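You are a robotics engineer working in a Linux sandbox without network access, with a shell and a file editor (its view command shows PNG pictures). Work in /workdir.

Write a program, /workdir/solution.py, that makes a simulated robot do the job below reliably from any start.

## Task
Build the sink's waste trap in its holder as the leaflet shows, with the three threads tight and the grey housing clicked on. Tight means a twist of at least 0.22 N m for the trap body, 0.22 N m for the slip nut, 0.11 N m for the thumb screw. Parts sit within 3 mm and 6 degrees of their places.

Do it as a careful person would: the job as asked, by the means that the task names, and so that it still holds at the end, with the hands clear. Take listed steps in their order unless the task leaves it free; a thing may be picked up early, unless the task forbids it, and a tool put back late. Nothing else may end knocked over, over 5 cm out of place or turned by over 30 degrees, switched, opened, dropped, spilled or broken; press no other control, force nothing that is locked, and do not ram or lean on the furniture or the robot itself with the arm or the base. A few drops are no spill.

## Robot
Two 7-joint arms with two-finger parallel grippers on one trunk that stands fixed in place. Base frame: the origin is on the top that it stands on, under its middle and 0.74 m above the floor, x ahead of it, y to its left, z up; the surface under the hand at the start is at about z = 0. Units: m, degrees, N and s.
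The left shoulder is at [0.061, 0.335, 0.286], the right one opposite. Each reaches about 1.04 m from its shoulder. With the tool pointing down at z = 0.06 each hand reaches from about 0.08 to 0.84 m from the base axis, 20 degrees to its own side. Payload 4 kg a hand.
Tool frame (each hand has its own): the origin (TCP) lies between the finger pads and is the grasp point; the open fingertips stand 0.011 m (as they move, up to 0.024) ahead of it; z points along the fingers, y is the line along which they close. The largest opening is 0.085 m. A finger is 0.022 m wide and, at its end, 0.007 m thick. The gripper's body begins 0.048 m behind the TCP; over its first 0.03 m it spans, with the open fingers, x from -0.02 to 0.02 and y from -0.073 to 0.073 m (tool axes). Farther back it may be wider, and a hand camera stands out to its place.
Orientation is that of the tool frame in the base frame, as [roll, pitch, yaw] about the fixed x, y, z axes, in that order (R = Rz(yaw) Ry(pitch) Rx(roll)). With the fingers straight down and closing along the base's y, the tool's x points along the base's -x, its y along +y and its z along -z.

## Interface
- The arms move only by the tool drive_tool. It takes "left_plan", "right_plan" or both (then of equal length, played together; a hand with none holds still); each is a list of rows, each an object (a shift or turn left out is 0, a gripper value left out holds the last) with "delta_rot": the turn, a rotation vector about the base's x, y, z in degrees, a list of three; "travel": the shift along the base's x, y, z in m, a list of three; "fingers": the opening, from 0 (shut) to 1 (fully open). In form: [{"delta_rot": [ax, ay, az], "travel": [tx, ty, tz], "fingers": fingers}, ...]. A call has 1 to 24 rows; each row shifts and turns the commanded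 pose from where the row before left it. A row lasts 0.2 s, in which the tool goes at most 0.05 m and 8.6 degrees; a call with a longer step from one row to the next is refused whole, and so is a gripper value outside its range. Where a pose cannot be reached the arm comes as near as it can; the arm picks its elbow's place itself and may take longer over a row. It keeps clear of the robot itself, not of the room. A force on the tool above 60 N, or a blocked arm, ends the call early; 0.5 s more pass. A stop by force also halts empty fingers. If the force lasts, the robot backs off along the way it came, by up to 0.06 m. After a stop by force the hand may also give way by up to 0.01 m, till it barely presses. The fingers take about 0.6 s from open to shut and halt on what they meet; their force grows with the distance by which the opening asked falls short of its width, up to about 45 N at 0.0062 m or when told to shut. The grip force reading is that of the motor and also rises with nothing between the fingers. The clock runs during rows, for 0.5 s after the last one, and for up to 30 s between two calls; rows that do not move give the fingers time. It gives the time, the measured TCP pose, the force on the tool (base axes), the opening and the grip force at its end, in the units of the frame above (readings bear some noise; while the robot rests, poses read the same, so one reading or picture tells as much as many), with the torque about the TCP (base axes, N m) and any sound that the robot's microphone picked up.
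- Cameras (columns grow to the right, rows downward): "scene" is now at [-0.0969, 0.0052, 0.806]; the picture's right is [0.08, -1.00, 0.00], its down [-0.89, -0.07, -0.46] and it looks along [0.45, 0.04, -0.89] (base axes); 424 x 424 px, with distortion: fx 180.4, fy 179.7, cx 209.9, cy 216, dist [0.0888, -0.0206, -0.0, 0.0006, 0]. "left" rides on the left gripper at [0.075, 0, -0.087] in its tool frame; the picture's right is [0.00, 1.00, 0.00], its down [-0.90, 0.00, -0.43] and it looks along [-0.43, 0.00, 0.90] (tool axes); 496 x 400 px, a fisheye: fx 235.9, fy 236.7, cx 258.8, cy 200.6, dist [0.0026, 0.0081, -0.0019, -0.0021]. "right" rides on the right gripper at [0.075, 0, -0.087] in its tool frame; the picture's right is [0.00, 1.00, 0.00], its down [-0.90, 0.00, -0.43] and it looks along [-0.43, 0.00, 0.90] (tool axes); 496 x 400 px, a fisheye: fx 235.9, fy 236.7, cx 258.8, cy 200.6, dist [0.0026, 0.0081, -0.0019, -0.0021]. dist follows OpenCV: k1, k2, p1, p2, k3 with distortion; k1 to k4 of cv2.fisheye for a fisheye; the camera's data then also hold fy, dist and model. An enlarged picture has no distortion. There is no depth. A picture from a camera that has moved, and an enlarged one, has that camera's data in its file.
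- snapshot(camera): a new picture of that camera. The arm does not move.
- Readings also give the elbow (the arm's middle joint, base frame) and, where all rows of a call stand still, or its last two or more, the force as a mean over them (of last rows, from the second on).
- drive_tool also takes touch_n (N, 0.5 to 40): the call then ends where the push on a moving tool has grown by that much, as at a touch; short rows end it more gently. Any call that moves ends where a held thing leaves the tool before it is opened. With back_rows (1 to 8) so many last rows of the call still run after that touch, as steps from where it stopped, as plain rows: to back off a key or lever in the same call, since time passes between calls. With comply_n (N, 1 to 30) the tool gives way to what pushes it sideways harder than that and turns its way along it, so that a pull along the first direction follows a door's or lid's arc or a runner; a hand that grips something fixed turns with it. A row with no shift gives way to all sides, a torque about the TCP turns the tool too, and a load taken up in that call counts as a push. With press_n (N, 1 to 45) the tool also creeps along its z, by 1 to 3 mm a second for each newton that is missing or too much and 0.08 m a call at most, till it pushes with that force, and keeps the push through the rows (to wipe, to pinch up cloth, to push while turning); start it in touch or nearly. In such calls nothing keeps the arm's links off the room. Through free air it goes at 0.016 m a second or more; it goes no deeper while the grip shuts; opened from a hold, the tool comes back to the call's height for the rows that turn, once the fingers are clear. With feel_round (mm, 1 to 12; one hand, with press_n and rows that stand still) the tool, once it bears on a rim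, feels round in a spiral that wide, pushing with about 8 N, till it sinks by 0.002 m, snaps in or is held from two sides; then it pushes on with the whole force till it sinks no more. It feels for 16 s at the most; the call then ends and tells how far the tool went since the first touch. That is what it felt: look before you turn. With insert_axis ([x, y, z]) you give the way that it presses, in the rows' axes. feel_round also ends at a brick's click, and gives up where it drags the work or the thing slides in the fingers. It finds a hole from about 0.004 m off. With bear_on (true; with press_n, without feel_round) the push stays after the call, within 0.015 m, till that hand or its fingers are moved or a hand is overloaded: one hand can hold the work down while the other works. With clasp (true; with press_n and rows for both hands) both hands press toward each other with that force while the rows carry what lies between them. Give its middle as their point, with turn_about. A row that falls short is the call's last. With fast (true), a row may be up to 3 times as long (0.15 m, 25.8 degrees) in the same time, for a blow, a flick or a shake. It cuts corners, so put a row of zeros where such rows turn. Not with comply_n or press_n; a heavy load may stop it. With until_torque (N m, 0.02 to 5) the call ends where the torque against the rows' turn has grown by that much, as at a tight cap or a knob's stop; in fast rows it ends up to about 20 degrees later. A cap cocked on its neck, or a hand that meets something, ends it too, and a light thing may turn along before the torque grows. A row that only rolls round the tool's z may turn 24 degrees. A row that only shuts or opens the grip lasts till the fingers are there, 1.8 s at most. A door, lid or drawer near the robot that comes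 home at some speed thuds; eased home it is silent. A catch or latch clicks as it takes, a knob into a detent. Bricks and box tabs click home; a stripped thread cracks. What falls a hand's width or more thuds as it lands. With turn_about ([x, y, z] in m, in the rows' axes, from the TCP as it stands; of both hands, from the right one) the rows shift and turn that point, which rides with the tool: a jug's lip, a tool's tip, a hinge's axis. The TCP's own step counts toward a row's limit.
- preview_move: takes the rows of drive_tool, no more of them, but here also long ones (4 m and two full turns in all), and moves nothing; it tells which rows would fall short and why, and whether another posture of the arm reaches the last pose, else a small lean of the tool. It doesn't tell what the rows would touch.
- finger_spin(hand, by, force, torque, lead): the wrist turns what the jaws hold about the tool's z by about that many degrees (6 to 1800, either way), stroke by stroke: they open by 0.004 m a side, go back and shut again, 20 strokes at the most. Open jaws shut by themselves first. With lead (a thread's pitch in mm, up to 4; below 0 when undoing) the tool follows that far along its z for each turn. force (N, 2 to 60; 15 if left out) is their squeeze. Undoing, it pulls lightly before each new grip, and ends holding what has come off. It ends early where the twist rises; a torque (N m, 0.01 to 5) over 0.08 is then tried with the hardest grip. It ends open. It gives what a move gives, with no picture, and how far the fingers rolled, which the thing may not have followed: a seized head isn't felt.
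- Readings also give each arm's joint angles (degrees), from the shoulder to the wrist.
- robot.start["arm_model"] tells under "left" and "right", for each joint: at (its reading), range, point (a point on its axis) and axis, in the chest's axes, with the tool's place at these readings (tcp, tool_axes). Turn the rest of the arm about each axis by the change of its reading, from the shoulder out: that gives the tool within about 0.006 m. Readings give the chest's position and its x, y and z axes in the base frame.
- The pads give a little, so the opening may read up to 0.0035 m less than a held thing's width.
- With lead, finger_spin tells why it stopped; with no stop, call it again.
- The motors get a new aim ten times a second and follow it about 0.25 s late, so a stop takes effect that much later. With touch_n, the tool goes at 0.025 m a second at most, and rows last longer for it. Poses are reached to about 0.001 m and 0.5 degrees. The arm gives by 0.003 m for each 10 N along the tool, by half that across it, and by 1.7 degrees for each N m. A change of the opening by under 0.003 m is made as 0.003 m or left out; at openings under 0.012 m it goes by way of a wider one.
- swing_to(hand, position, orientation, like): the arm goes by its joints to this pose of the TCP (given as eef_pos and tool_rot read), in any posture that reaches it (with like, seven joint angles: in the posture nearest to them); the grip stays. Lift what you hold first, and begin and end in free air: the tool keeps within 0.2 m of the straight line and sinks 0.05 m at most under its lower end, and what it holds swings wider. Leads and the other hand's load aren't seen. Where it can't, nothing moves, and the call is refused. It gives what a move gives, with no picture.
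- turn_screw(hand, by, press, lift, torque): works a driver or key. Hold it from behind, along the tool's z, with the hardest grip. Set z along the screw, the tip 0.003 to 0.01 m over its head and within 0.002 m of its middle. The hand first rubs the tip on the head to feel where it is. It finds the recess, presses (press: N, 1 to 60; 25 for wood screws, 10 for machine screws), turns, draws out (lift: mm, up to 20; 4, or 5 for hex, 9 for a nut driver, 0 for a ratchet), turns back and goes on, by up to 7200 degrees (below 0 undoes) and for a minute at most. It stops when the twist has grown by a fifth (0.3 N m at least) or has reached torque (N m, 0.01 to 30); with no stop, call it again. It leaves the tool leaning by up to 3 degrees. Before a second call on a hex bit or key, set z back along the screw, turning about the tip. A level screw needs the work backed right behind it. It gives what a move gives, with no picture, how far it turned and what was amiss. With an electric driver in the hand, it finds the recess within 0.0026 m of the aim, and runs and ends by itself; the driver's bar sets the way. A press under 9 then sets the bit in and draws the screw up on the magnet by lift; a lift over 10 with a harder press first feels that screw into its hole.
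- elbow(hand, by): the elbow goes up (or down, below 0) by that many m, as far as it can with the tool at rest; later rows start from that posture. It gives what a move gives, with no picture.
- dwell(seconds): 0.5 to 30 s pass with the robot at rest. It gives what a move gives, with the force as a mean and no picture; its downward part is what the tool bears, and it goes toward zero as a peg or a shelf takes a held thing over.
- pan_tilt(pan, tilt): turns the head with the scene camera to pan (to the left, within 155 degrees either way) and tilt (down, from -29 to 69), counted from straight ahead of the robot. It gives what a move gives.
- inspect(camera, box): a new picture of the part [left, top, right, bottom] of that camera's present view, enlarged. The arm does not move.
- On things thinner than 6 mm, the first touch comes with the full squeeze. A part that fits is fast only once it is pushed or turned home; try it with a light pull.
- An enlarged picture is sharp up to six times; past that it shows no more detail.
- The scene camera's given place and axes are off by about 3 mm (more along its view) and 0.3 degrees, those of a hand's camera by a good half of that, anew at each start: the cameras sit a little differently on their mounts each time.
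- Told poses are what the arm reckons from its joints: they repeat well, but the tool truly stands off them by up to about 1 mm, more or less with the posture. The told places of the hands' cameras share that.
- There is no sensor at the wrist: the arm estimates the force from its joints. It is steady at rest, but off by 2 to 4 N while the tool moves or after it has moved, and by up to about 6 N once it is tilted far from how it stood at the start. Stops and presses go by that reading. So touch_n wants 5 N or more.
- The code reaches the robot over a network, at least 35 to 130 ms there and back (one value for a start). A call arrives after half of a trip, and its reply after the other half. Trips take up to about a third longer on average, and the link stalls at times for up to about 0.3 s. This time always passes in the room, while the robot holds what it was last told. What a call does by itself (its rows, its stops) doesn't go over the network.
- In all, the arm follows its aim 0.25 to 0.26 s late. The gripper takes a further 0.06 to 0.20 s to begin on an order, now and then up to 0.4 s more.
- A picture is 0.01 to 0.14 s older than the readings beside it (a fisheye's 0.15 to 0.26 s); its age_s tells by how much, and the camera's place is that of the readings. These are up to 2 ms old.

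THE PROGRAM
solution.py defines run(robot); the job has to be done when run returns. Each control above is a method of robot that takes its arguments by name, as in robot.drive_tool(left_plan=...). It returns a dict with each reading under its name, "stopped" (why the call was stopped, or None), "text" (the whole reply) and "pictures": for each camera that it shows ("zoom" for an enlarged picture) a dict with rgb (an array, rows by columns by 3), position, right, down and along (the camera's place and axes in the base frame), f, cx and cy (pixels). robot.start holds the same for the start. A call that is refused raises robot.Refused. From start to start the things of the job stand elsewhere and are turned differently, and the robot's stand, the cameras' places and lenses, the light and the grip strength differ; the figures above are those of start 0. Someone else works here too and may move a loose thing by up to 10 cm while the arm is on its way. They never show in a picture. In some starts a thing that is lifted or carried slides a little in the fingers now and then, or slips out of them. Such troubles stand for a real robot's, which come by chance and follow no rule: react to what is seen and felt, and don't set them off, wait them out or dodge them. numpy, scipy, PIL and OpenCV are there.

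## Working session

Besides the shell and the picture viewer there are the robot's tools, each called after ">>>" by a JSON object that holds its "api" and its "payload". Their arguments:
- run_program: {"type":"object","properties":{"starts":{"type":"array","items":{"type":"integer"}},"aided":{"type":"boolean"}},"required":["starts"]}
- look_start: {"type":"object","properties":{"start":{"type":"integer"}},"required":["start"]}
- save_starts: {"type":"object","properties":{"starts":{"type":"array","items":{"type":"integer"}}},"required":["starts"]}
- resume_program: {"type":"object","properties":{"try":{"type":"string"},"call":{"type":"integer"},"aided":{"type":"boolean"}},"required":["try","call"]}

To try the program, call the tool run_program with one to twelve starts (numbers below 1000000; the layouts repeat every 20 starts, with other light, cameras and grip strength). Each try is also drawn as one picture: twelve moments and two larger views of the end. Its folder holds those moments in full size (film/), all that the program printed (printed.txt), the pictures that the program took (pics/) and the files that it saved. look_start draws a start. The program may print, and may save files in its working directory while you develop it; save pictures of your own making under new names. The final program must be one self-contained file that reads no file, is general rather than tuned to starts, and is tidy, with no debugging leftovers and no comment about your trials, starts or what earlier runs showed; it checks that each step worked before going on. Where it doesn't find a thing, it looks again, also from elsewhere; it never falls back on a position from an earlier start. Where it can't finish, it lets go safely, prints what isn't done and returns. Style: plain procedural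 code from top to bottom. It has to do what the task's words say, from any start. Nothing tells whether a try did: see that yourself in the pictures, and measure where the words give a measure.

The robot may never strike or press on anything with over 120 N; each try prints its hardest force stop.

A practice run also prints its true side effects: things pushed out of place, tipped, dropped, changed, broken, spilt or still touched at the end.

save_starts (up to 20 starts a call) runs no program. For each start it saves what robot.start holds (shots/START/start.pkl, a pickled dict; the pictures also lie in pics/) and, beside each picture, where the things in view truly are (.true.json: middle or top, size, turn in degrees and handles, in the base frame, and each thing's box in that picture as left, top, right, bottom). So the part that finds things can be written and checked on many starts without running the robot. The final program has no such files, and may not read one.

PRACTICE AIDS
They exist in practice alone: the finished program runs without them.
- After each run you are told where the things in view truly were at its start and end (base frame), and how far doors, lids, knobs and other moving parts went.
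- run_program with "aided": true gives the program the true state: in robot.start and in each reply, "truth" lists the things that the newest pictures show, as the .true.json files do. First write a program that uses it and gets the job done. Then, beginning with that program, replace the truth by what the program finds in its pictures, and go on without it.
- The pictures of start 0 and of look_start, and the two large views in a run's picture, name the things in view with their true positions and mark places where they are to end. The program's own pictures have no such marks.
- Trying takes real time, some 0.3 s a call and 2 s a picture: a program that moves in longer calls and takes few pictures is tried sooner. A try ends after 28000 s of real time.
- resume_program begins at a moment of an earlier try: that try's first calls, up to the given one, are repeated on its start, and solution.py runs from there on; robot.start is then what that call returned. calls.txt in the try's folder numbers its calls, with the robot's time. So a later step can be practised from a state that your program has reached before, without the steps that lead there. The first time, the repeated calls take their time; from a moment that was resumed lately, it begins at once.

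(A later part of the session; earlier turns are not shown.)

```bash
cd /workdir/dev; cat p3.py p4.py
```

```text
# ---------------------------------------------------------------- the parts

def polygon_edges(corners):
    corners = np.array(corners, float) * MM
    return list(zip(corners, np.roll(corners, -1, 0)))


OUTLET = frame([0, 0, 0.0375], turn(Y, 90))
SOLIDS = {
    'holder': [solid([(22, 12), (30, 12), (30, 23), (22, 23)], faint=(0, 1, 3)),
               solid([(22, 10), (60, 10), (60, 11), (22, 11)], faint=(0, 1, 2, 3))],
    'block': [solid([(3.5, 20.5), (25, 20.5), (25, 21.5), (3.5, 22)], faint=(0, 1, 2))],
    'cup': [solid([(0, 0), (18, 0), (18, 11.5), (23.5, 11.5), (27, 17), (28.3, 24), (28.4, 45.1), (24.5, 45.3),
                   (24.8, 60.5), (23.7, 62), (22.1, 62), (21.4, 61.1), (21.4, 16.7), (0, 16.7)],
                  faint=(1, 2, 3, 4, 5, 12))],
    'seal': [solid([(25.8, 0), (27.7, 0), (28.55, 1.1), (28.5, 2.8), (27.7, 3.9), (25.8, 3.9), (24.9, 2.8),
                    (25, 0.8)], faint=(0, 1, 4, 5))],
    'tube': [solid([(12.9, 0), (15.9, 0), (15.95, 59.2), (15.2, 60), (13.7, 60), (12.9, 59.2)])],
    'body': [solid([(25.4, 0), (28.2, 0.6), (28.4, 55), (20, 62), (20.2, 81.9), (16.4, 82), (16.4, 58), (25, 52)],
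                   faint=(6, 7)),
             solid([(12.5, 27), (15.5, 27), (15.5, 61), (12.5, 61)], faint=(0, 1), pose=OUTLET)],
    'pipe': [solid([(12.9, 0), (16.05, 0.8), (16.05, 78), (16.05, 95), (15.2, 96), (13.7, 96), (12.9, 95.2)])],
    'washer': [solid([(16.45, 0.7), (20.05, 1), (19.95, 5.2), (19.2, 6.1), (17.2, 6.1), (16.3, 5.2)],
                     faint=(3, 4))],
    'nut': [solid([(20.6, 0.3), (25.1, 1.2), (24.9, 21.7), (23.15, 24.2), (17.2, 24.2), (16.35, 23.2),
                   (16.4, 20.3), (20.4, 20.3)], faint=(7,))],
    'housing': [solid([(16.6, 0), (19.75, 0.3), (19.8, 20.4), (28.9, 34.5), (28.9, 42.4), (23, 42.5), (22.9, 45),
                       (22.1, 46), (20.6, 46), (19.8, 45.1), (19.8, 34), (12.7, 21)], faint=(2, 10, 11)),
                solid([(3.3, 22), (6.95, 22), (6.95, 35.5), (6.2, 36.5), (4.1, 36.5), (3.3, 35.5)],
                      faint=(0, 1))],
    'gasket': [solid([(23.45, 0.6), (29.05, 0.9), (28.95, 3.7), (28.2, 4.6), (24.15, 4.6), (23.3, 3.7)],
                     faint=(3, 4))],
    'strainer': [solid([(3.5, 0), (17.5, 0), (19.5, 9), (29.35, 9), (29.4, 11.3), (28.65, 12.1), (19.2, 12.1),
                        (15, 3), (3.5, 3)], faint=(0, 2))],
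    'screw': [solid([(0, 0), (2, 0), (3, 1.3), (2.9, 16), (6.5, 16.5), (6.4, 26), (10, 27.8), (10.1, 40.1),
                     (9.15, 41), (0, 41)])],
}
STRAIGHT_EDGES = {
    'holder': polygon_edges([about_z(30 + 60 * k) @ [21.4, 0, 23] for k in range(6)]),
    'block': polygon_edges([(-18, -18, 22), (18, -18, 22), (18, 18, 22), (-18, 18, 22)]),
}
FOOTPRINTS = {
    'holder': MM * np.array([(0, 0, 30, 23), (0, 0, 43, 12), (0, 56, 15, 8), (0, -56, 15, 8)]
                            + [(x, y, 17, 12) for x in (-29, 29) for y in (-29, 29)]),
    'block': MM * np.array([(x, y, 11, 22) for x in (-9, 9) for y in (-9, 9)]),
}

ORDER = ('cup', 'seal', 'tube', 'body', 'pipe', 'washer', 'nut', 'housing', 'gasket', 'strainer', 'screw')
RINGS = ('seal', 'washer', 'gasket')

RAIL = 0.009
SLANTS = {'housing': (75,), 'screw': (90, 75), 'strainer': ()}
YAWS = {'holder': range(-20, 40, 10), 'block': range(-30, 60, 15), 'body': range(0, 360, 20)}

# Tones against the table's (brightness, redness, yellowness), and how far they may stray.
SHADES = {'white': ((0.35, -0.14, -0.22), (0.3, 0.07, 0.1)), 'grey': ((-0.3, -0.18, -0.3), (0.3, 0.08, 0.12)),
          'steel': ((0.2, -0.16, -0.28), (0.5, 0.08, 0.12)), 'black': ((-1.0, -0.06, -0.18), (0.35, 0.1, 0.15)),
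          'red': ((-0.45, 0.65, -0.12), (0.35, 0.22, 0.15)), 'blue': ((-0.35, -0.5, -0.76), (0.35, 0.16, 0.22)),
          'brown': ((-0.25, 0.12, 0.03), (0.3, 0.05, 0.08))}
COLOURS = {'holder': 'grey', 'block': 'brown', 'cup': 'white', 'seal': 'black', 'tube': 'grey', 'body': 'white',
           'pipe': 'white', 'washer': 'red', 'nut': 'white', 'housing': 'grey', 'gasket': 'blue',
           'strainer': 'steel', 'screw': 'steel'}
LEAST_SHARE = {'seal': 0.07, 'washer': 0.07, 'gasket': 0.07, 'body': 0.35, 'screw': 0.12, 'pipe': 0.08, 'cup': 0.1}
USUAL_MATCH = {'holder': 0.48, 'block': 0.38, 'cup': 0.5, 'seal': 0.6, 'tube': 0.4, 'body': 0.55, 'pipe': 0.46,
               'washer': 0.5, 'nut': 0.6, 'housing': 0.42, 'gasket': 0.6, 'strainer': 0.6, 'screw': 0.3}

# Where the fingers take a part, in mm: its diameter there, the height of the fingertips in a grip
# from above, the height of a leaning grip, and the shoulder that such a grip must clear.
GRIPS = {'cup': (56.5, 20, 34, 0), 'tube': (32, 43.5, 53, 42.5), 'body': (40.3, 63.5, 72, 62.5),
         'pipe': (32, 58, 70, 0), 'nut': (50, 4, 13, 0), 'housing': (57.8, 24, 39, 0),
         'strainer': (58.8, 2.5, 10.5, 0), 'screw': (20.2, 26, 35, 0)}


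def radius_of(name):
    return SOLIDS[name][0]['corners'][:, 0].max()


def height_of(name):
    return SOLIDS[name][0]['corners'][:, 1].max()


def middle_of(name, pose):
    return apply(pose, height_of(name) / 2 * Z)


def upright(name, pose):
    return pose[2, 2] > 0.95 or (name in RINGS and pose[2, 2] < -0.95)


def outer_sides(body):
    """The rising sides of a solid's profile, as (radius, bottom, top)."""
    ends = zip(body['corners'], np.roll(body['corners'], -1, 0))
    return [(max(r0, r1), z0, z1) for (r0, z0), (r1, z1) in ends if z1 - z0 > 0.9 * MM]


def solid_balls(body, pose):
    balls = []
    for radius, bottom, top in outer_sides(body):
        size = min(radius, 5 * MM)
        inset = min(size, (top - bottom) / 2)
        for z in np.linspace(bottom + inset, top - inset, int((top - bottom) / 0.013) + 1):
            rim = ring_points(radius - size, z, int(radius / (2.2 * MM)) + 1)[0]
            balls.append(np.c_[apply(pose @ body['pose'], rim), np.full(len(rim), size)])
    return np.vstack(balls)


def part_balls(name, pose):
    """A part as balls (x, y, z, radius) under its skin."""
    return np.vstack([solid_balls(body, pose) for body in SOLIDS[name]])


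def part_posts(name, pose):
    """A part as upright cylinders (x, y, radius, bottom, top)."""
    if name in FOOTPRINTS:
        return np.array([(*apply(pose, [x, y, 0])[:2], radius, 0, top) for x, y, radius, top in FOOTPRINTS[name]])
    posts = []
    for body in SOLIDS[name]:
        place = pose @ body['pose']
        if abs(place[2, 2]) > 0.98:
            for radius, bottom, top in outer_sides(body):
                ends = apply(place, [bottom * Z, top * Z])
                posts.append((*ends.mean(0)[:2], radius, *np.sort(ends[:, 2])))
        else:
            posts += [(x, y, radius, z - radius, z + radius) for x, y, z, radius in solid_balls(body, pose)]
    return np.array(posts)


# ---------------------------------------------------------------- planning

PARKED = np.array([-75.0, 10, 0, 95, 0, 75, 0])
ROOMY = 0.025
APPROACH = 0.075
SCREW_IN_BLOCK = 0.006


def obstacles(*without):
    parts = [part_posts(name, pose) for name, pose in job['poses'].items() if name not in without]
    return np.vstack([fixed_posts(), job['clutter'], job['rail'], *parts])


def parked_balls(hand):
    return np.vstack([arm_balls(hand, PARKED), placed(forward(hand, PARKED)[2], gripper_balls(0.085)[:3])])


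def posture(hand, poses, balls, posts, near=None):
    """The room along these neighbouring tool poses and the joints at the first, in the best posture."""
    best = -1.0, None
    idle = body_balls(other(hand)) if job['steadying'] == other(hand) else parked_balls(other(hand))
    for swivel in (0, 25, -25, 50, -50):
        chain = [solve_arm(hand, poses[0], swivel, near)]
        for pose in poses[1:]:
            chain.append(None if chain[-1] is None else solve_arm(hand, pose, swivel, chain[-1]))
        if chain[-1] is None or np.abs(np.diff(chain, axis=0)).max(initial=0) > 50:
            continue
        room = min(ROOMY, *[arm_gap(hand, joints, balls, posts, idle) for joints in chain])
        spare = min((JOINT_LIMITS - np.abs(chain)).min(), 15)
        score = room * (1 - abs(swivel) / 150) * (0.5 + spare / 30) if room > 0 else room
        if score > best[0]:
            best = score, chain[0]
        if score > ROOMY * 0.8:
            break
    return best


def way_room(hand, start, end, balls, posts, idle):
    """The least room on a swing from one posture to another; near its ends less is needed."""
    count = int(np.abs(end - start).max() / 4) + 3
    room = ROOMY
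    for share in np.linspace(0, 1, count):
        joints = start + share * (end - start)
        ends = placed(forward(hand, joints)[2], balls)
        gap = min(arm_gap(hand, joints, balls, posts, idle), (ends[:, 2] - ends[:, 3]).min())
        room = min(room, gap + max(0, 0.02 - 0.002 * np.abs(end - start).max() * min(share, 1 - share)))
        if room < 0:
            break
    return room


def raised(hand, joints, heights):
    """Postures above this one, with the tool as it is or else pointing down."""
    tool = forward(hand, joints)[2]
    level = aligning(tool[:3, 2], -Z) @ tool[:3, :3]
    out = unit((tool[:3, 3] - shoulder(hand)) * [1, 1, 0])
    for height in heights:
        place = tool[:3, 3] + max(height - tool[2, 3], 0.03) * Z
        for pose in (frame(place, tool[:3, :3]), frame(place, level), frame(place + 0.08 * out, level)):
            higher = solve_arm(hand, pose, near=joints)
            if higher is not None and np.abs(higher - joints).max() < 70:
                yield higher
                break


def detours(goal):
    """No posture on the way at first, then one with the hand held high, then others like it."""
    high = np.array([0.0, 5, 0, 75, 0, 85, goal[6]])
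    yield []
    yield [high]
    for _ in range(16):
        yield [np.clip(high + job['chance'].uniform(-1, 1, 7) * [70, 15, 0, 25, 60, 25, 90], -160, 160)]


def whim():
    """A small random bonus for a choice, which grows with each setback so that another one gets its turn."""
    return job['setbacks'] * 2 * MM * job['chance'].random()


def find_way(hand, goal, balls, posts):
    """Postures that lead to the goal with room to spare, over as low a way as will do."""
    start, idle = joints_of(hand), body_balls(other(hand))[::2]
    heights = (0.14, 0.22, 0.32, 0.42)
    firsts, lasts = [start, *raised(hand, start, heights)], [goal, *raised(hand, goal, heights)]
    rooms, best = {}, (-1.0, None)
    for count, middle in enumerate(detours(goal)):
        if count > 1 and best[0] > 0.008:
            break
        for i, k in sorted(np.ndindex(len(firsts), len(lasts)), key=lambda pair: (max(pair), sum(pair))):
            way = [start, *[firsts[i]] * (i > 0), *middle, *[lasts[k]] * (k > 0), goal]
            room = ROOMY
            for a, b in zip(way, way[1:]):
                key = a.tobytes(), b.tobytes()
                if key not in rooms:
                    rooms[key] = way_room(hand, a, b, balls, posts, idle)
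                room = min(room, rooms[key])
                if room <= best[0]:
                    break
            if room >= 0.02:
                return way[1:]
            best = max(best, (room, way[1:]), key=lambda option: option[0])
    if best[0] < 0.003:
        raise Setback('there is no clear way for the arm')
    return best[1]


def swing_along(hand, goal, pose=None):
    """Swings in pieces that are short enough for the tool to follow the way that was checked."""
    start = joints_of(hand)
    places = np.array([forward(hand, joints)[2][:3, 3] for joints in np.linspace(start, goal, 9)])
    bulge = np.linalg.norm(places - np.linspace(places[0], places[-1], 9), axis=1).max()
    if bulge < 0.12 and places[:, 2].min() > places[[0, -1], 2].min() - 0.025 and swing(hand, goal, pose):
        return
    if np.abs(goal - start).max() > 12:
        swing_along(hand, (start + goal) / 2)
        swing_along(hand, goal, pose)
    elif move(hand, forward(hand, goal)[2] if pose is None else pose):
        raise Setback('the arm was stopped on its way')


def tool_balls(hand):
    """The gripper and what it holds, in the tool's frame."""
    grip = job['load'].get(hand)
    return np.vstack([gripper_balls(width_of(hand))] + ([part_balls(grip['name'], grip['held'])] if grip else []))


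def travel(hand, joints, pose=None):
    if joints is not PARKED and not job['steadying']:
        park(other(hand))
    way = find_way(hand, joints, tool_balls(hand), obstacles())
    for stop in way[:-1]:
        swing_along(hand, stop)
    swing_along(hand, joints, pose)
    if joints is not PARKED:
        drive(hand, [{}] * 3)


def park(hand):
    if norm(tool_of(hand)[:3, 3] - forward(hand, PARKED)[2][:3, 3]) > 0.02:
        travel(hand, PARKED)


def attitude_of(pose):
    """Whether a part stands (0), lies (90) or is upside down (180)."""
    return 90 * round(angle_between(pose[:3, 2], Z) / 90)


def opening_for(width):
    return width + (11 * MM if width < 0.01 else 18 * MM)


def pinch(point, width, axes, beyond=8 * MM):
    """The tool's pose with its fingertips that far beyond a point, but clear of the table."""
    tool = frame(point + (beyond - tip_reach(width)) * axes[:, 2], axes)
    lowest = apply(tool, tip_reach(width) * Z)[2] - 11 * MM * abs(axes[2, 0])
    return shifted(tool, max(0, 2 * MM - lowest) * Z)


def wall_point(name, pose, axes):
    """The underside of a ring's wall on the side of the tool's y."""
    out = unit(axes[:, 1] - (axes[:, 1] @ pose[:3, 2]) * pose[:3, 2])
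    return pose[:3, 3] + SOLIDS[name][0]['corners'][:, 0].mean() * out


def high_side(name, pose):
    """The greatest height of a part's lower rim."""
    return pose[2, 3] + radius_of(name) * norm(pose[:2, 2])


def grips_on(name, pose, pitch):
    """The grips on a part with the tool leaning by pitch, as (tool pose, width)."""
    if name in RINGS:
        wall = np.ptp(SOLIDS[name][0]['corners'][:, 0])
        for axes in (downward(yaw, pitch) for yaw in range(0, 360, 15)):
            tips = wall_point(name, pose, axes) + (8 * MM * abs(axes[2, 0]) - 0.7 * MM) * Z
            if wall_point(name, pose, axes)[2] > high_side(name, pose) - 1.5 * MM:
                yield frame(tips - tip_reach(wall) * axes[:, 2], axes), wall
        return
    width, deep, height, ledge = np.array(GRIPS[name]) * MM
    axis, lying = pose[:3, 2], attitude_of(pose) == 90
    for yaw in heading(axis) + np.array([0, 180]) if lying else range(0, 360, 15):
        axes = downward(yaw, pitch)
        along = axis @ axes
        if along[2] < -0.99:
            yield pinch(apply(pose, deep * Z), width, axes, 0), width
        elif along[2] < 0.25 or not lying:
            clear = ledge + 11 * MM * abs(along[0]) + 8 * MM * max(0, -along[2])
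            yield pinch(apply(pose, max(height, clear) * Z), width, axes), width
        if lying and abs(pitch) <= 25 and name == 'body':
            yield pinch(apply(pose @ OUTLET, 0.049 * Z), 0.031, downward(yaw + 90, pitch)), 0.031
            if along[2] > -0.05:
                yield pinch(apply(pose, 0.006 * Z), 0.057, axes), 0.057
        elif lying and abs(pitch) <= 25 and height_of(name) < 0.065:
            yield pinch(middle_of(name, pose), height_of(name), downward(yaw + 90, pitch)), height_of(name)


def backed(tool, by=APPROACH):
    """The pose from which the hand comes in: back along the fingers, and mostly up."""
    return shifted(tool, by * unit(Z - tool[:3, 2]))


def over_rail(tool):
    """Whether a ring is pinched where the rail backs it, so that it cannot be squeezed out downward."""
    return bool((np.linalg.norm(job['rail'][:, :2] - tool[:2, 3], axis=1) < 9 * MM).any())


def grip_options(name, pose, pitches, posts, hands=HANDS, wanted=lambda held: True):
    """The grips that can be reached, the best first; pitches are listed from the most welcome on."""
    if name in RINGS:
        posts = posts[posts[:, 4] > high_side(name, pose) + 2 * MM]
    options = []
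    for rank, pitch in enumerate(pitches):
        for tool, width in [*grips_on(name, pose, pitch), *(grips_on(name, pose, -pitch) if pitch else ())]:
            balls, held = gripper_balls(opening_for(width)), inverse(tool) @ pose
            way_in = [backed(tool), backed(tool, APPROACH / 2), tool]
            lifted = np.vstack([part_balls(name, way @ held) for way in way_in[:2]])
            if not wanted(held) or min(gap_to_posts(placed(tool, balls), posts), gap_to_posts(lifted, fixed_posts())) < 0:
                continue
            for hand in hands:
                room, joints = posture(hand, way_in, balls, posts, joints_of(hand))
                stretch = norm((pose[:3, 3] - shoulder(hand))[:2])
                if room > 1.5 * MM:
                    merit = min(room, 0.018) + 0.1 * room + 0.008 * (name in RINGS and over_rail(tool)) + whim()
                    merit -= 0.005 * rank + 0.01 * abs(stretch - 0.35) + 1e-5 * abs(joints[6] - 90)
                    options.append({'name': name, 'hand': hand, 'held': held, 'width': width, 'joints': joints,
                                    'room': room, 'merit': merit})
        if any(option['room'] > 0.015 for option in options):
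            break
    return sorted(options, key=lambda option: -option['merit'])


def lean_of(held):
    """The angle between a held part's axis and the way back along the tool."""
    return angle_between(held[:3, 2], -Z)


def direct_grips(name, pose, posts, hands=HANDS):
    """The grips with which a part can go into the trap."""
    return [] if attitude_of(pose) else grip_options(name, pose, (0, 15), posts, hands)


def righting_grips(name, pose, posts):
    """The grips with which a part can be stood upright."""
    pitches = (45, 35, 25, 55) if attitude_of(pose) else (0, 15, 30, 45, 60)
    return grip_options(name, pose, pitches, posts, wanted=lambda held: lean_of(held) < 70)


def shifting_grips(name, pose, posts):
    """The grips with which a part can only be laid down elsewhere."""
    pitches = {0: (), 90: (0, 12, 25), 180: (45, 55)}[attitude_of(pose)]
    return grip_options(name, pose, pitches, posts)


def site_posts():
    """The room that the finished trap needs, with the circle that its outlet sweeps."""
    x, y, _ = job['poses']['holder'][:3, 3]
    return np.array([(x, y, 0.03, 0, 0.225), (x, y, 0.066, 0.082, 0.122)])


def free_spots(near, posts):
    """Places in front of the robot where a part could be put down, the best first."""
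    spots = np.array([(x, y, 0.0) for x in np.arange(0.17, 0.5, 0.02) for y in np.arange(-0.35, 0.56, 0.02)])
    posts = posts[posts[:, 0] < 0.62]
    room = (np.hypot(spots[:, :1] - posts[:, 0], spots[:, 1:2] - posts[:, 1]) - posts[:, 2]).min(1)
    merit = np.minimum(room, 0.09) - 0.05 * np.linalg.norm(spots - near, axis=1) + [3 * whim() for _ in spots]
    chosen = []
    for k in np.argsort(-merit):
        if room[k] > 0.04 and all(norm(spots[k] - spot) > 0.07 for spot in chosen):
            chosen.append(spots[k])
    return chosen[:8]


def put_down_option(grip, targets, posts, rise=0.04, enough=0.8 * ROOMY):
    """The roomiest of these poses for a part that is held this way, as (room, pose, joints above it)."""
    hand, opened = grip['hand'], gripper_balls(opening_for(grip['width']))
    balls = np.vstack([opened, part_balls(grip['name'], grip['held'])])
    best = -1.0, None, None
    for target in targets:
        tool = target @ inverse(grip['held'])
        if tool[2, 2] > -0.3 or gap_to_posts(placed(tool, balls), posts) <= best[0]:
            continue
        room, joints = posture(hand, [shifted(tool, rise * Z), tool], balls, posts, joints_of(hand))
        room = min(room, posture(hand, [tool, backed(tool)], opened, posts)[0])
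        if room > best[0]:
            best = room, target, joints
        if room > enough:
            break
    return best


def on_table(name, axes, spot):
    """The pose in which a part that is turned this way touches the table at a spot."""
    pose = frame(spot - height_of(name) / 2 * axes[:, 2], axes)
    rims = [apply(pose @ body['pose'], ring_points(r, z, 24)[0]) for body in SOLIDS[name] for r, z in body['corners']]
    return shifted(pose, -np.vstack(rims)[:, 2].min() * Z)


def plan_put_down(grip, near):
    """Where a held part can be put: upright if the grip allows, the screw in its block, or else lying."""
    name, lean, back = grip['name'], lean_of(grip['held']), unit(-grip['held'][2, :3] * [1, 1, 0])
    attitude = 0 if lean < 74 else 90 if lean < 115 else 75
    turned = [about_z(yaw) @ turn(np.cross(back, Z), attitude) for yaw in range(0, 360, 30)]
    if name == 'screw' and attitude == 0:
        hole = job['poses']['block'][:3, 3] + SCREW_IN_BLOCK * Z
        return put_down_option(grip, [frame(hole, a) for a in turned], obstacles(name, 'block'), 0.05)
    posts = np.vstack([obstacles(name), site_posts()])
    targets = (on_table(name, axes, spot) for spot in free_spots(near, posts) for axes in turned)
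    if attitude == 90:
        targets = (target for target in targets if easy_to_right(name, target, posts))
    return put_down_option(grip, targets, posts)


def easy_to_right(name, pose, posts):
    grips = [grip for grip in righting_grips(name, pose, posts) if grip['room'] > 0.012]
    return any(plan_put_down(grip, pose[:3, 3])[0] > 0.01 for grip in grips[:2])


def plan_regrip(name, posts):
    """The grip by which a part is best brought nearer to standing free; None if there is none."""
    pose, best = job['poses'][name], (2 * MM, None)
    for grips in (righting_grips, shifting_grips):
        for grip in grips(name, pose, posts)[:6]:
            if grip['room'] > best[0] + 3 * MM * bool(best[1]):
                room = min(grip['room'], plan_put_down(grip, pose[:3, 3])[0])
                best = max(best, (room, dict(grip, room=room)), key=lambda option: option[0])
        if best[0] > 6 * MM:
            break
    return best[1]


def ease_of(name, posts):
    """The room that the best way of taking a part has among these obstacles."""
    grips = direct_grips(name, job['poses'][name], posts)[:1] or [plan_regrip(name, posts)]
    return grips[0]['room'] if grips[0] else 0.0


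def shut_in(name):
    """Whether the growing trap would hit a loose part or keep the hands from it."""
    pose, earlier = job['poses'][name], ORDER[:ORDER.index(name) + 1]
    if name in RINGS or norm((pose[:3, 3] - job['poses']['holder'][:3, 3])[:2]) > 0.22:
        return False
    if gap_to_posts(part_balls(name, pose), site_posts()) < 6 * MM:
        return True
    later = ease_of(name, np.vstack([obstacles(*earlier), site_posts()]))
    return later < 6 * MM and ease_of(name, obstacles(name)) > later + MM
```

```bash
cd /workdir/dev; cat p5.py
```

```text
# ---------------------------------------------------------------- finding things

CELL = 1.25 * MM
TALLEST = 0.15
LOOKOUTS = ((0.14, 0.55), (0.2, 0.02), (0.36, 0.28), (0.38, -0.12), (0.2, -0.3), (0.06, 0.17), (0.06, -0.17),
            (0.45, 0.55), (0.45, -0.45), (0.12, -0.58), (0.58, 0.1))


def top_view(views, low, high, cell=CELL):
    """Pictures from one place, redrawn as a camera there would see the table if it looked straight down."""
    eye = views[-1]['pose'][:3, 3]
    xs, ys = np.arange(high[0], low[0], -cell), np.arange(high[1], low[1], -cell)
    table = np.dstack([*np.meshgrid(xs, ys, indexing='ij'), np.zeros((len(xs), len(ys)))])
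    total, weight = np.zeros(table.shape, np.float32), np.zeros(table.shape[:2], np.float32)
    for view in views:
        pixels = project(view, table).astype(np.float32)
        inset = np.minimum(pixels, np.array(view['rgb'].shape[1::-1]) - 1 - pixels).min(2)
        share = np.clip(inset, 0, 20) * (view['f'][0] / 500) ** 4
        total += cv2.remap(view['rgb'], pixels, None, cv2.INTER_CUBIC) * share[..., None]
        weight += share
    return {'pose': frame(eye, np.c_[-Y, -X, -Z]), 'f': np.full(2, eye[2] / cell), 'model': None, 'dist': None,
            'middle': (high - eye[:2])[::-1] / cell, 'rgb': np.clip(total / (weight[..., None] + 1e-9), 0, 255),
            'shown': weight > 0, 'sharp': weight > 5, 'table': table, 'cell': cell}


def tones(rgb):
    """Brightness, redness and yellowness, all as logarithms."""
    r, g, b = np.moveaxis(np.log(rgb + 6), -1, 0)
    return np.stack([(r + g + b) / 3, r - g, g - b], -1)


def against_table(view):
    """The view's tones less those of the bare table, which are fitted as a smooth surface."""
    tone = tones(cv2.GaussianBlur(view['rgb'], (0, 0), 0.8))
    coarse, shown = tone[::8, ::8], view['shown'][::8, ::8]
    x, y, _ = np.moveaxis(view['table'][::8, ::8], -1, 0)
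    wood = shown & (coarse[..., 1] > 0.03) & (coarse[..., 2] > 0.12) & (x > 0) & (x < 0.42)
    table = usual = np.median(coarse[wood], 0)
    x, y = x - x[wood].mean(), y - y[wood].mean()
    terms = np.dstack([x ** 0, x, y, x * x, x * y, y * y]).reshape(-1, 6)
    for _ in range(4):
        miss = (coarse - table) / (0.3, 0.05, 0.08)
        weighted = terms.T * (np.exp(-(miss ** 2).sum(2)) * shown).ravel()
        normal = weighted @ terms + np.diag([0, 1, 1, 3, 3, 3]) * 3
        table = usual + (terms @ np.linalg.solve(normal, weighted @ (coarse - usual).reshape(-1, 3))).reshape(coarse.shape)
    return tone - cv2.resize(table.astype(np.float32), tone.shape[1::-1])


def disc(view, radius):
    return cv2.getStructuringElement(cv2.MORPH_ELLIPSE, (2 * round(radius / view['cell']) + 1,) * 2)


def shadow_of(view, balls):
    """The part of a top view that these balls cover."""
    cover = np.zeros(view['shown'].shape, np.uint8)
    balls = balls[view['pose'][2, 3] - balls[:, 2] > 2.5 * balls[:, 3]]
    for ball, pixel in zip(balls, project(view, balls[:, :3])):
        radius = ball[3] / MM * pixels_per_mm(view, ball[:3]) * 1.15
        cv2.circle(cover, pixel.round().astype(int).tolist(), int(radius) + 1, 1, -1)
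    return cover.astype(bool)


def post_balls(posts):
    return np.vstack([np.zeros((0, 4))] + [rod((x, y, bottom), (x, y, top), radius) for x, y, radius, bottom, top in posts])


def read_table(view):
    """Adds to a top view where it shows the robot, and where anything else than the bare table."""
    view['tones'] = against_table(view)
    bright, red, yellow = np.moveaxis(view['tones'], -1, 0)
    hue = np.hypot(red / 0.085, (yellow - 0.15 * np.minimum(bright, 0)) / 0.13)
    view['oddness'] = np.max([hue, bright / -0.7, bright / 0.45], 0) * view['shown']
    things = view['oddness'] > 1
    view['things'] = things.astype(np.float32)
    robot = [body_balls(hand) for hand in HANDS] + [post_balls(fixed_posts()[fixed_posts()[:, 4] < 0.35])]
    view['robot'] = shadow_of(view, np.vstack(robot))
    view['shore'] = cv2.distanceTransform((things | ~view['shown']).astype(np.uint8), cv2.DIST_L2, 3)
    return view


def likeness(view, shade):
    """For each pixel, how near its colour is to this shade."""
    if shade not in view:
        middle, spread = np.array(SHADES[shade], np.float32)
        near = np.exp(-0.5 * (((view['tones'] - middle) / spread) ** 2).sum(2))
        view[shade] = cv2.dilate(near * view.get('shown', True), np.ones((2, 2)))
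    return view[shade]


def skin_points(view, name, pose):
    """Points spread evenly over what the view shows of the part's main solid."""
    corners, eye = SOLIDS[name][0]['corners'], view['pose'][:3, 3]
    points, areas = [], []
    for a, b in zip(corners, np.roll(corners, -1, 0)):
        out = unit(np.array([b[1] - a[1], a[0] - b[0]]))
        for radius, height in line_points(a, b, 0.012)[0] + 0.3 * MM * out:
            ring = ring_points(radius, height, 16)[0]
            normals = (unit(ring * [1, 1, 0]) * out[0] + out[1] * Z) @ pose[:3, :3].T
            facing = (normals * unit(eye - apply(pose, ring))).sum(1) * (normals[:, 2] > -0.1)
            points.append(ring)
            areas.append(np.maximum(facing, 0) * (1.3 + normals[:, 2]) * radius * min(norm(b - a), 0.012))
    points, areas = np.vstack(points), np.concatenate(areas)
    areas = np.cumsum(areas * unhidden(apply(pose, points), eye, [(name, pose)], ()))
    return points[np.searchsorted(areas, (np.arange(32) + 0.5) / 32 * areas[-1])]


def attitudes(name):
    """The poses in which a part may rest over the origin: as it is laid out, or else any way."""
    handled = name in job['handled']
    if name in RINGS:
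        return [frame(RAIL * Z)] + [frame()] * handled
    standing = [frame(axes=about_z(yaw)) for yaw in YAWS.get(name, [0])]
    if name in FOOTPRINTS or not (handled or name in ('body', 'screw')):
        return standing
    lying = [on_table(name, about_y(slant) @ about_z(roll), 0) for roll in ((79, -79) if name == 'body' else (0,))
             for slant in SLANTS.get(name, (90,))[:1 + handled]]
    lying = [frame(axes=about_z(yaw)) @ pose for yaw in range(0, 360, 15) for pose in lying]
    inverted = [pose @ on_table(name, about_y(180), 0) for pose in standing]
    return lying + handled * (inverted + standing * (name != 'screw'))


def resting_freedoms(name, pose):
    if abs(pose[2, 2]) > 0.9:
        return slides(X, Y) + (tilts(Z) if name in YAWS else [])
    return slides(X, Y) + (tilts(Z, pose[:3, 2]) if name == 'body' else tilts(Z))


def colour_match(view, name, pose, shifts):
    pixels = project(view, apply(pose, skin_points(view, name, pose)) + shifts[:, None])
    colour = sample(likeness(view, COLOURS[name]), pixels).mean(1)
    if name == 'holder':
        pixels = project(view, apply(pose, ring_points(0.039, 0.012, 24)[0]) + shifts[:, None])
        colour *= np.minimum(3 * sample(likeness(view, 'brown'), pixels).mean(1), 1)
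    return colour


def edge_match(view, name, pose, shifts, blur):
    points, ways = visible_edges(view, name, pose, spacing=4 * MM)
    if len(points) < 12:
        return np.zeros(len(shifts))
    normals = edge_normals(view, pose, points, ways)[1]
    pixels = project(view, apply(pose, points) + shifts[:, None])
    strength = edge_strength(gradients(view, blur * pixels_per_mm(view, pose[:3, 3])), pixels, normals)
    return (strength / (strength + 5)).mean(1)


def outline(view, name, pose):
    """The convex outline of the part in a view, in pixels."""
    rims = [apply(body['pose'], ring_points(r, z, 24)[0]) for body in SOLIDS[name] for r, z in body['corners']]
    return cv2.convexHull(project(view, apply(pose, np.vstack(rims))).astype(np.float32))[:, 0]


def share_around(view, mask, name, pose, shifts):
    """How much of the picture just around the part lies in a mask."""
    corners, middle = outline(view, name, pose), middle_of(name, pose)
    ends = np.roll(corners, -1, 0)
    lengths = np.cumsum(np.linalg.norm(ends - corners, axis=1))
    marks = (np.arange(24) + 0.5) / 24 * lengths[-1]
    k = np.searchsorted(lengths, marks)
    along = unit(ends - corners)[k]
    halo = ends[k] - along * (lengths[k] - marks)[:, None]
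    halo += np.c_[along[:, 1], -along[:, 0]] * 6 * pixels_per_mm(view, middle * [1, 1, 0])
    moves = project(view, middle + shifts) - project(view, middle)
    return sample(mask, halo + moves[:, None]).mean(1)


def match(view, name, pose, shifts, blur):
    """How well colour, edges and surroundings fit the part at each of these shifts."""
    crowded = share_around(view, view['things'], name, pose, shifts)
    scores = np.sqrt(colour_match(view, name, pose, shifts)) * (1 - 0.7 * crowded)
    best = np.argsort(-scores)[:400]
    edges = np.zeros(len(shifts))
    edges[best] = edge_match(view, name, pose, shifts[best], blur)
    return scores * edges


def judged(view, name, pose):
    """A pose near this one that matches the top view best, as (score, name, pose)."""
    pose = refine(view, name, pose, resting_freedoms(name, pose), slack=3.0)[1]
    return match(view, name, pose, np.zeros((1, 3)), 1.0)[0] / USUAL_MATCH[name], name, pose


def covered(view, margin):
    """The part of a top view that the known things cover."""
    cover = np.zeros(view['shown'].shape, np.uint8)
    for name, pose in job['poses'].items():
        cv2.fillConvexPoly(cover, outline(view, name, pose).round().astype(np.int32), 1)
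        if name in FOOTPRINTS:
            cover |= shadow_of(view, post_balls(part_posts(name, pose)))
    return cv2.dilate(cover, disc(view, margin)).astype(bool)


def sightings(view, name):
    """The places where the top view may show the part, as (score, name, pose)."""
    size = 2 * round(radius_of(name) / view['cell']) + 1
    known = covered(view, 3 * MM)
    share = cv2.blur(likeness(view, COLOURS[name]) * ~known, (size, size))
    hidden = cv2.erode(view['robot'].astype(np.uint8), disc(view, 0.025)) | known | ~view['sharp']
    likely = (share > LEAST_SHARE.get(name, 0.17)) & (view['shore'] * view['cell'] < 0.04) & (hidden == 0)
    step = 2 if name == 'screw' else 3
    spots = view['table'][::step, ::step].reshape(-1, 3)
    pixels = project(view, spots + min(height_of(name) / 2, 0.028) * Z)
    spots = spots[(sample(likely.astype(np.float32), pixels) > 0.5) & in_picture(view, pixels) & (spots[:, 0] < 0.68)]
    taken = [(*place[:2], 0.015) for doubted, place in job['doubts'] if doubted == name]
    for x, y, radius in taken + list(job['bystanders'][:, :3]) * (name in job['last_seen']):
        spots = spots[np.hypot(spots[:, 0] - x, spots[:, 1] - y) > radius]
    patches = np.unique((spots / 0.2).round(), axis=0, return_inverse=True)[1].ravel()
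    rough = []
    for patch in np.unique(patches):
        middle = spots[patches == patch].mean(0)
        for attitude in attitudes(name):
            pose, shifts = shifted(attitude, middle), spots[patches == patch] - middle
            scores = match(view, name, pose, shifts, 1.7)
            rough += [(scores[k], shifted(pose, shifts[k])) for k in np.argsort(-scores)[:40:3]]
    chosen = []
    for _, pose in sorted(rough, key=lambda option: -option[0]):
        if len(chosen) < 6 and all(norm((pose - p)[:3] * [0.02, 0.02, 0.02, 1]) > 0.012 for p in chosen):
            chosen.append(pose)
    return [judged(view, name, pose) for pose in chosen]


def identify(view):
    """Looks in a top view for everything whose place is not known; the surest finds come first."""
    for least, later in ((0.8, ['tube', 'screw']), (0.56, ['tube', 'screw']), (0.56, [])):
        found = [option for name in missing() if name not in later for option in sightings(view, name)]
        for score, name, pose in sorted(found, key=lambda option: -option[0]):
            if score > least and name in missing() and share_under(view, covered(view, MM), name, pose) < 0.4:
                job['poses'][name] = pose


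def share_under(view, mask, name, pose):
    return sample(mask.astype(np.float32), project(view, apply(pose, skin_points(view, name, pose)))).mean()


def missing():
    return [name for name in USUAL_MATCH if name not in job['poses'] and name not in held_names()]


def rail_posts():
    """The thin rest of the rings, which lies along the line through them."""
    places = [job['poses'][name][:3, 3] for name in RINGS if name in job['poses'] and name not in job['handled']]
    if len(places) == 3:
        along = unit(places[2] - places[0])
        line = np.linspace(places[0] - 0.027 * along, places[2] + 0.027 * along, 22)
        job['rail'] = np.array([(x, y, 0.011, 0, RAIL) for x, y, _ in line])
    return job['rail']


def strange_things(view):
    """Where a top view shows any thing, and where one that is neither known nor a mere shadow."""
    things = cv2.morphologyEx(view['things'], cv2.MORPH_OPEN, disc(view, 2.5 * MM))
    things = cv2.morphologyEx(things, cv2.MORPH_CLOSE, disc(view, 6 * MM)).astype(np.uint8)
    _, holes, sizes, _ = cv2.connectedComponentsWithStats(1 - things)
    things |= (sizes[:, cv2.CC_STAT_AREA] * view['cell'] ** 2 < 0.004)[holes]
    view['known'] = view.get('known', view['robot']) | covered(view, 6 * MM) | shadow_of(view, post_balls(rail_posts()))
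    patches = ndimage.label(cv2.morphologyEx(things * ~view['known'], cv2.MORPH_OPEN, disc(view, 5 * MM)))[0]
    plain = cv2.erode((view['oddness'] > 1.45).astype(np.uint8), disc(view, 2.5 * MM))
    return things, np.isin(patches, np.setdiff1d(patches[plain > 0], 0)).astype(np.uint8)


def clutter_in(view):
    """Whatever else is on the table, as posts that are as tall as the picture allows.

    A large white sheet is a leaflet on its stand, which slopes away from its near edge.
    """
    things, strange = strange_things(view)
    large = cv2.morphologyEx(strange * (likeness(view, 'blue') < 0.1), cv2.MORPH_OPEN, disc(view, 0.05))
    leaflet = cv2.dilate(large, disc(view, 0.025)) > 0
    x = view['table'][..., 0]
    near_edge = np.maximum.accumulate(np.where(strange, -1, x)[::-1], 0)[::-1]
    tallest = np.where(leaflet, 0.005 + 1.6 * (x - near_edge), TALLEST)
    room = (cv2.dilate(things, disc(view, 4 * MM)) | ~view['shown']).astype(np.float32)
    inland = cv2.distanceTransform(strange, cv2.DIST_L2, 3) * view['cell']
    posts = []
    for step, zone in ((7, inland < 0.04), (28, inland > 0.03)):
        cells = (strange * zone * (x > 0) * (x < 0.75))[::step, ::step] > 0
        feet, heights = view['table'][::step, ::step][cells], np.arange(0.006, 0.28, 0.006)
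        filled = sample(room, project(view, feet[:, None] + heights[:, None] * Z)) > 0.5
        tops = np.minimum(0.006 + 0.006 * np.cumprod(filled, axis=1).sum(1), tallest[::step, ::step][cells])
        size = np.full(len(feet), 0.75 * step * view['cell'])
        posts.append(np.c_[feet[:, :2], size, 0 * size, tops])
    return np.vstack(posts)


def held_names():
    return [grip['name'] for grip in job['load'].values()]


def recheck(view):
    """Forgets the loose things that a top view shows to have left their places."""
    for name, pose in list(job['poses'].items()):
        if name != 'holder' and not in_trap(name):
            del job['poses'][name]
            hidden = share_under(view, covered(view, MM) | view['robot'] | ~view['sharp'], name, pose) > 0.3
            if hidden or judged(view, name, pose)[0] > 0.5:
                job['poses'][name] = pose
            else:
                job['last_seen'][name] = pose[:3, 3]


def survey():
    """Looks the whole table over with the head camera."""
    for hand in HANDS:
        park(hand)
    act('pan_tilt', pan=0, tilt=63)
    wide = snapshot('scene')
    job['head_axes'] = wide['told'][:3, :3]
    tiles = [enlarge('scene', [(x + a, y + b, 0) for a in (-0.21, 0.21) for b in (-0.2, 0.2)], wide)
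             for x in (0.1, 0.48) for y in (-0.46, -0.1, 0.26, 0.6)]
    view = job['overview'] = read_table(top_view([wide, *tiles], np.array([-0.15, -0.85]), np.array([0.85, 0.9])))
    recheck(view)
    identify(view)
    job['clutter'] = clutter_in(view)


def visit(hands, tools):
    """Takes an empty hand to the first of these tool poses that has room; gives that hand, or None."""
    for tool in tools:
        for hand in hands:
            room, joints = posture(hand, [tool], tool_balls(hand), obstacles(), joints_of(hand))
            if room > 0.01 and hand not in job['load']:
                travel(hand, joints, tool)
                return hand
    return None


def look_from_above(spot, heights):
    """Takes a hand's camera over a spot of the table; gives that hand, or None."""
    tools = [frame([*spot[:2], height] - downward(yaw) @ CAMERA_MOUNT, downward(yaw))
             for height in heights for yaw in (0, 45, -45, 90, -90, 135, -135, 180)]
    return visit(sorted(HANDS, key=lambda h: norm((shoulder(h) - spot)[:2])), tools)


def look_down(spot):
    """Looks at a piece of the table with a hand camera, for what the head cannot see."""
    spot = np.array([*spot[:2], 0])
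    hand = look_from_above(spot, (0.42,))
    if hand:
        views = [snapshot(hand), enlarge(hand, [spot + (a, b, 0) for a in (-0.2, 0.2) for b in (-0.2, 0.2)])]
        view = read_table(top_view(views, spot[:2] - 0.33, spot[:2] + 0.33))
        view['sharp'] &= np.abs(view['table'] - spot).max(2) < 0.23
        identify(view)
        job['clutter'] = clutter_in(job['overview'])


def search(name):
    """Looks for a thing where it was last seen, then with the head, then from other places."""
    if name in job['last_seen']:
        look_down(job['last_seen'][name])
    if name in missing():
        survey()
    for spot in LOOKOUTS:
        if name in missing():
            look_down(spot)
    if name in missing():
        job['doubts'].clear()
        job['handled'].add(name)
        raise Setback(f'the {name} is nowhere to be seen')
```

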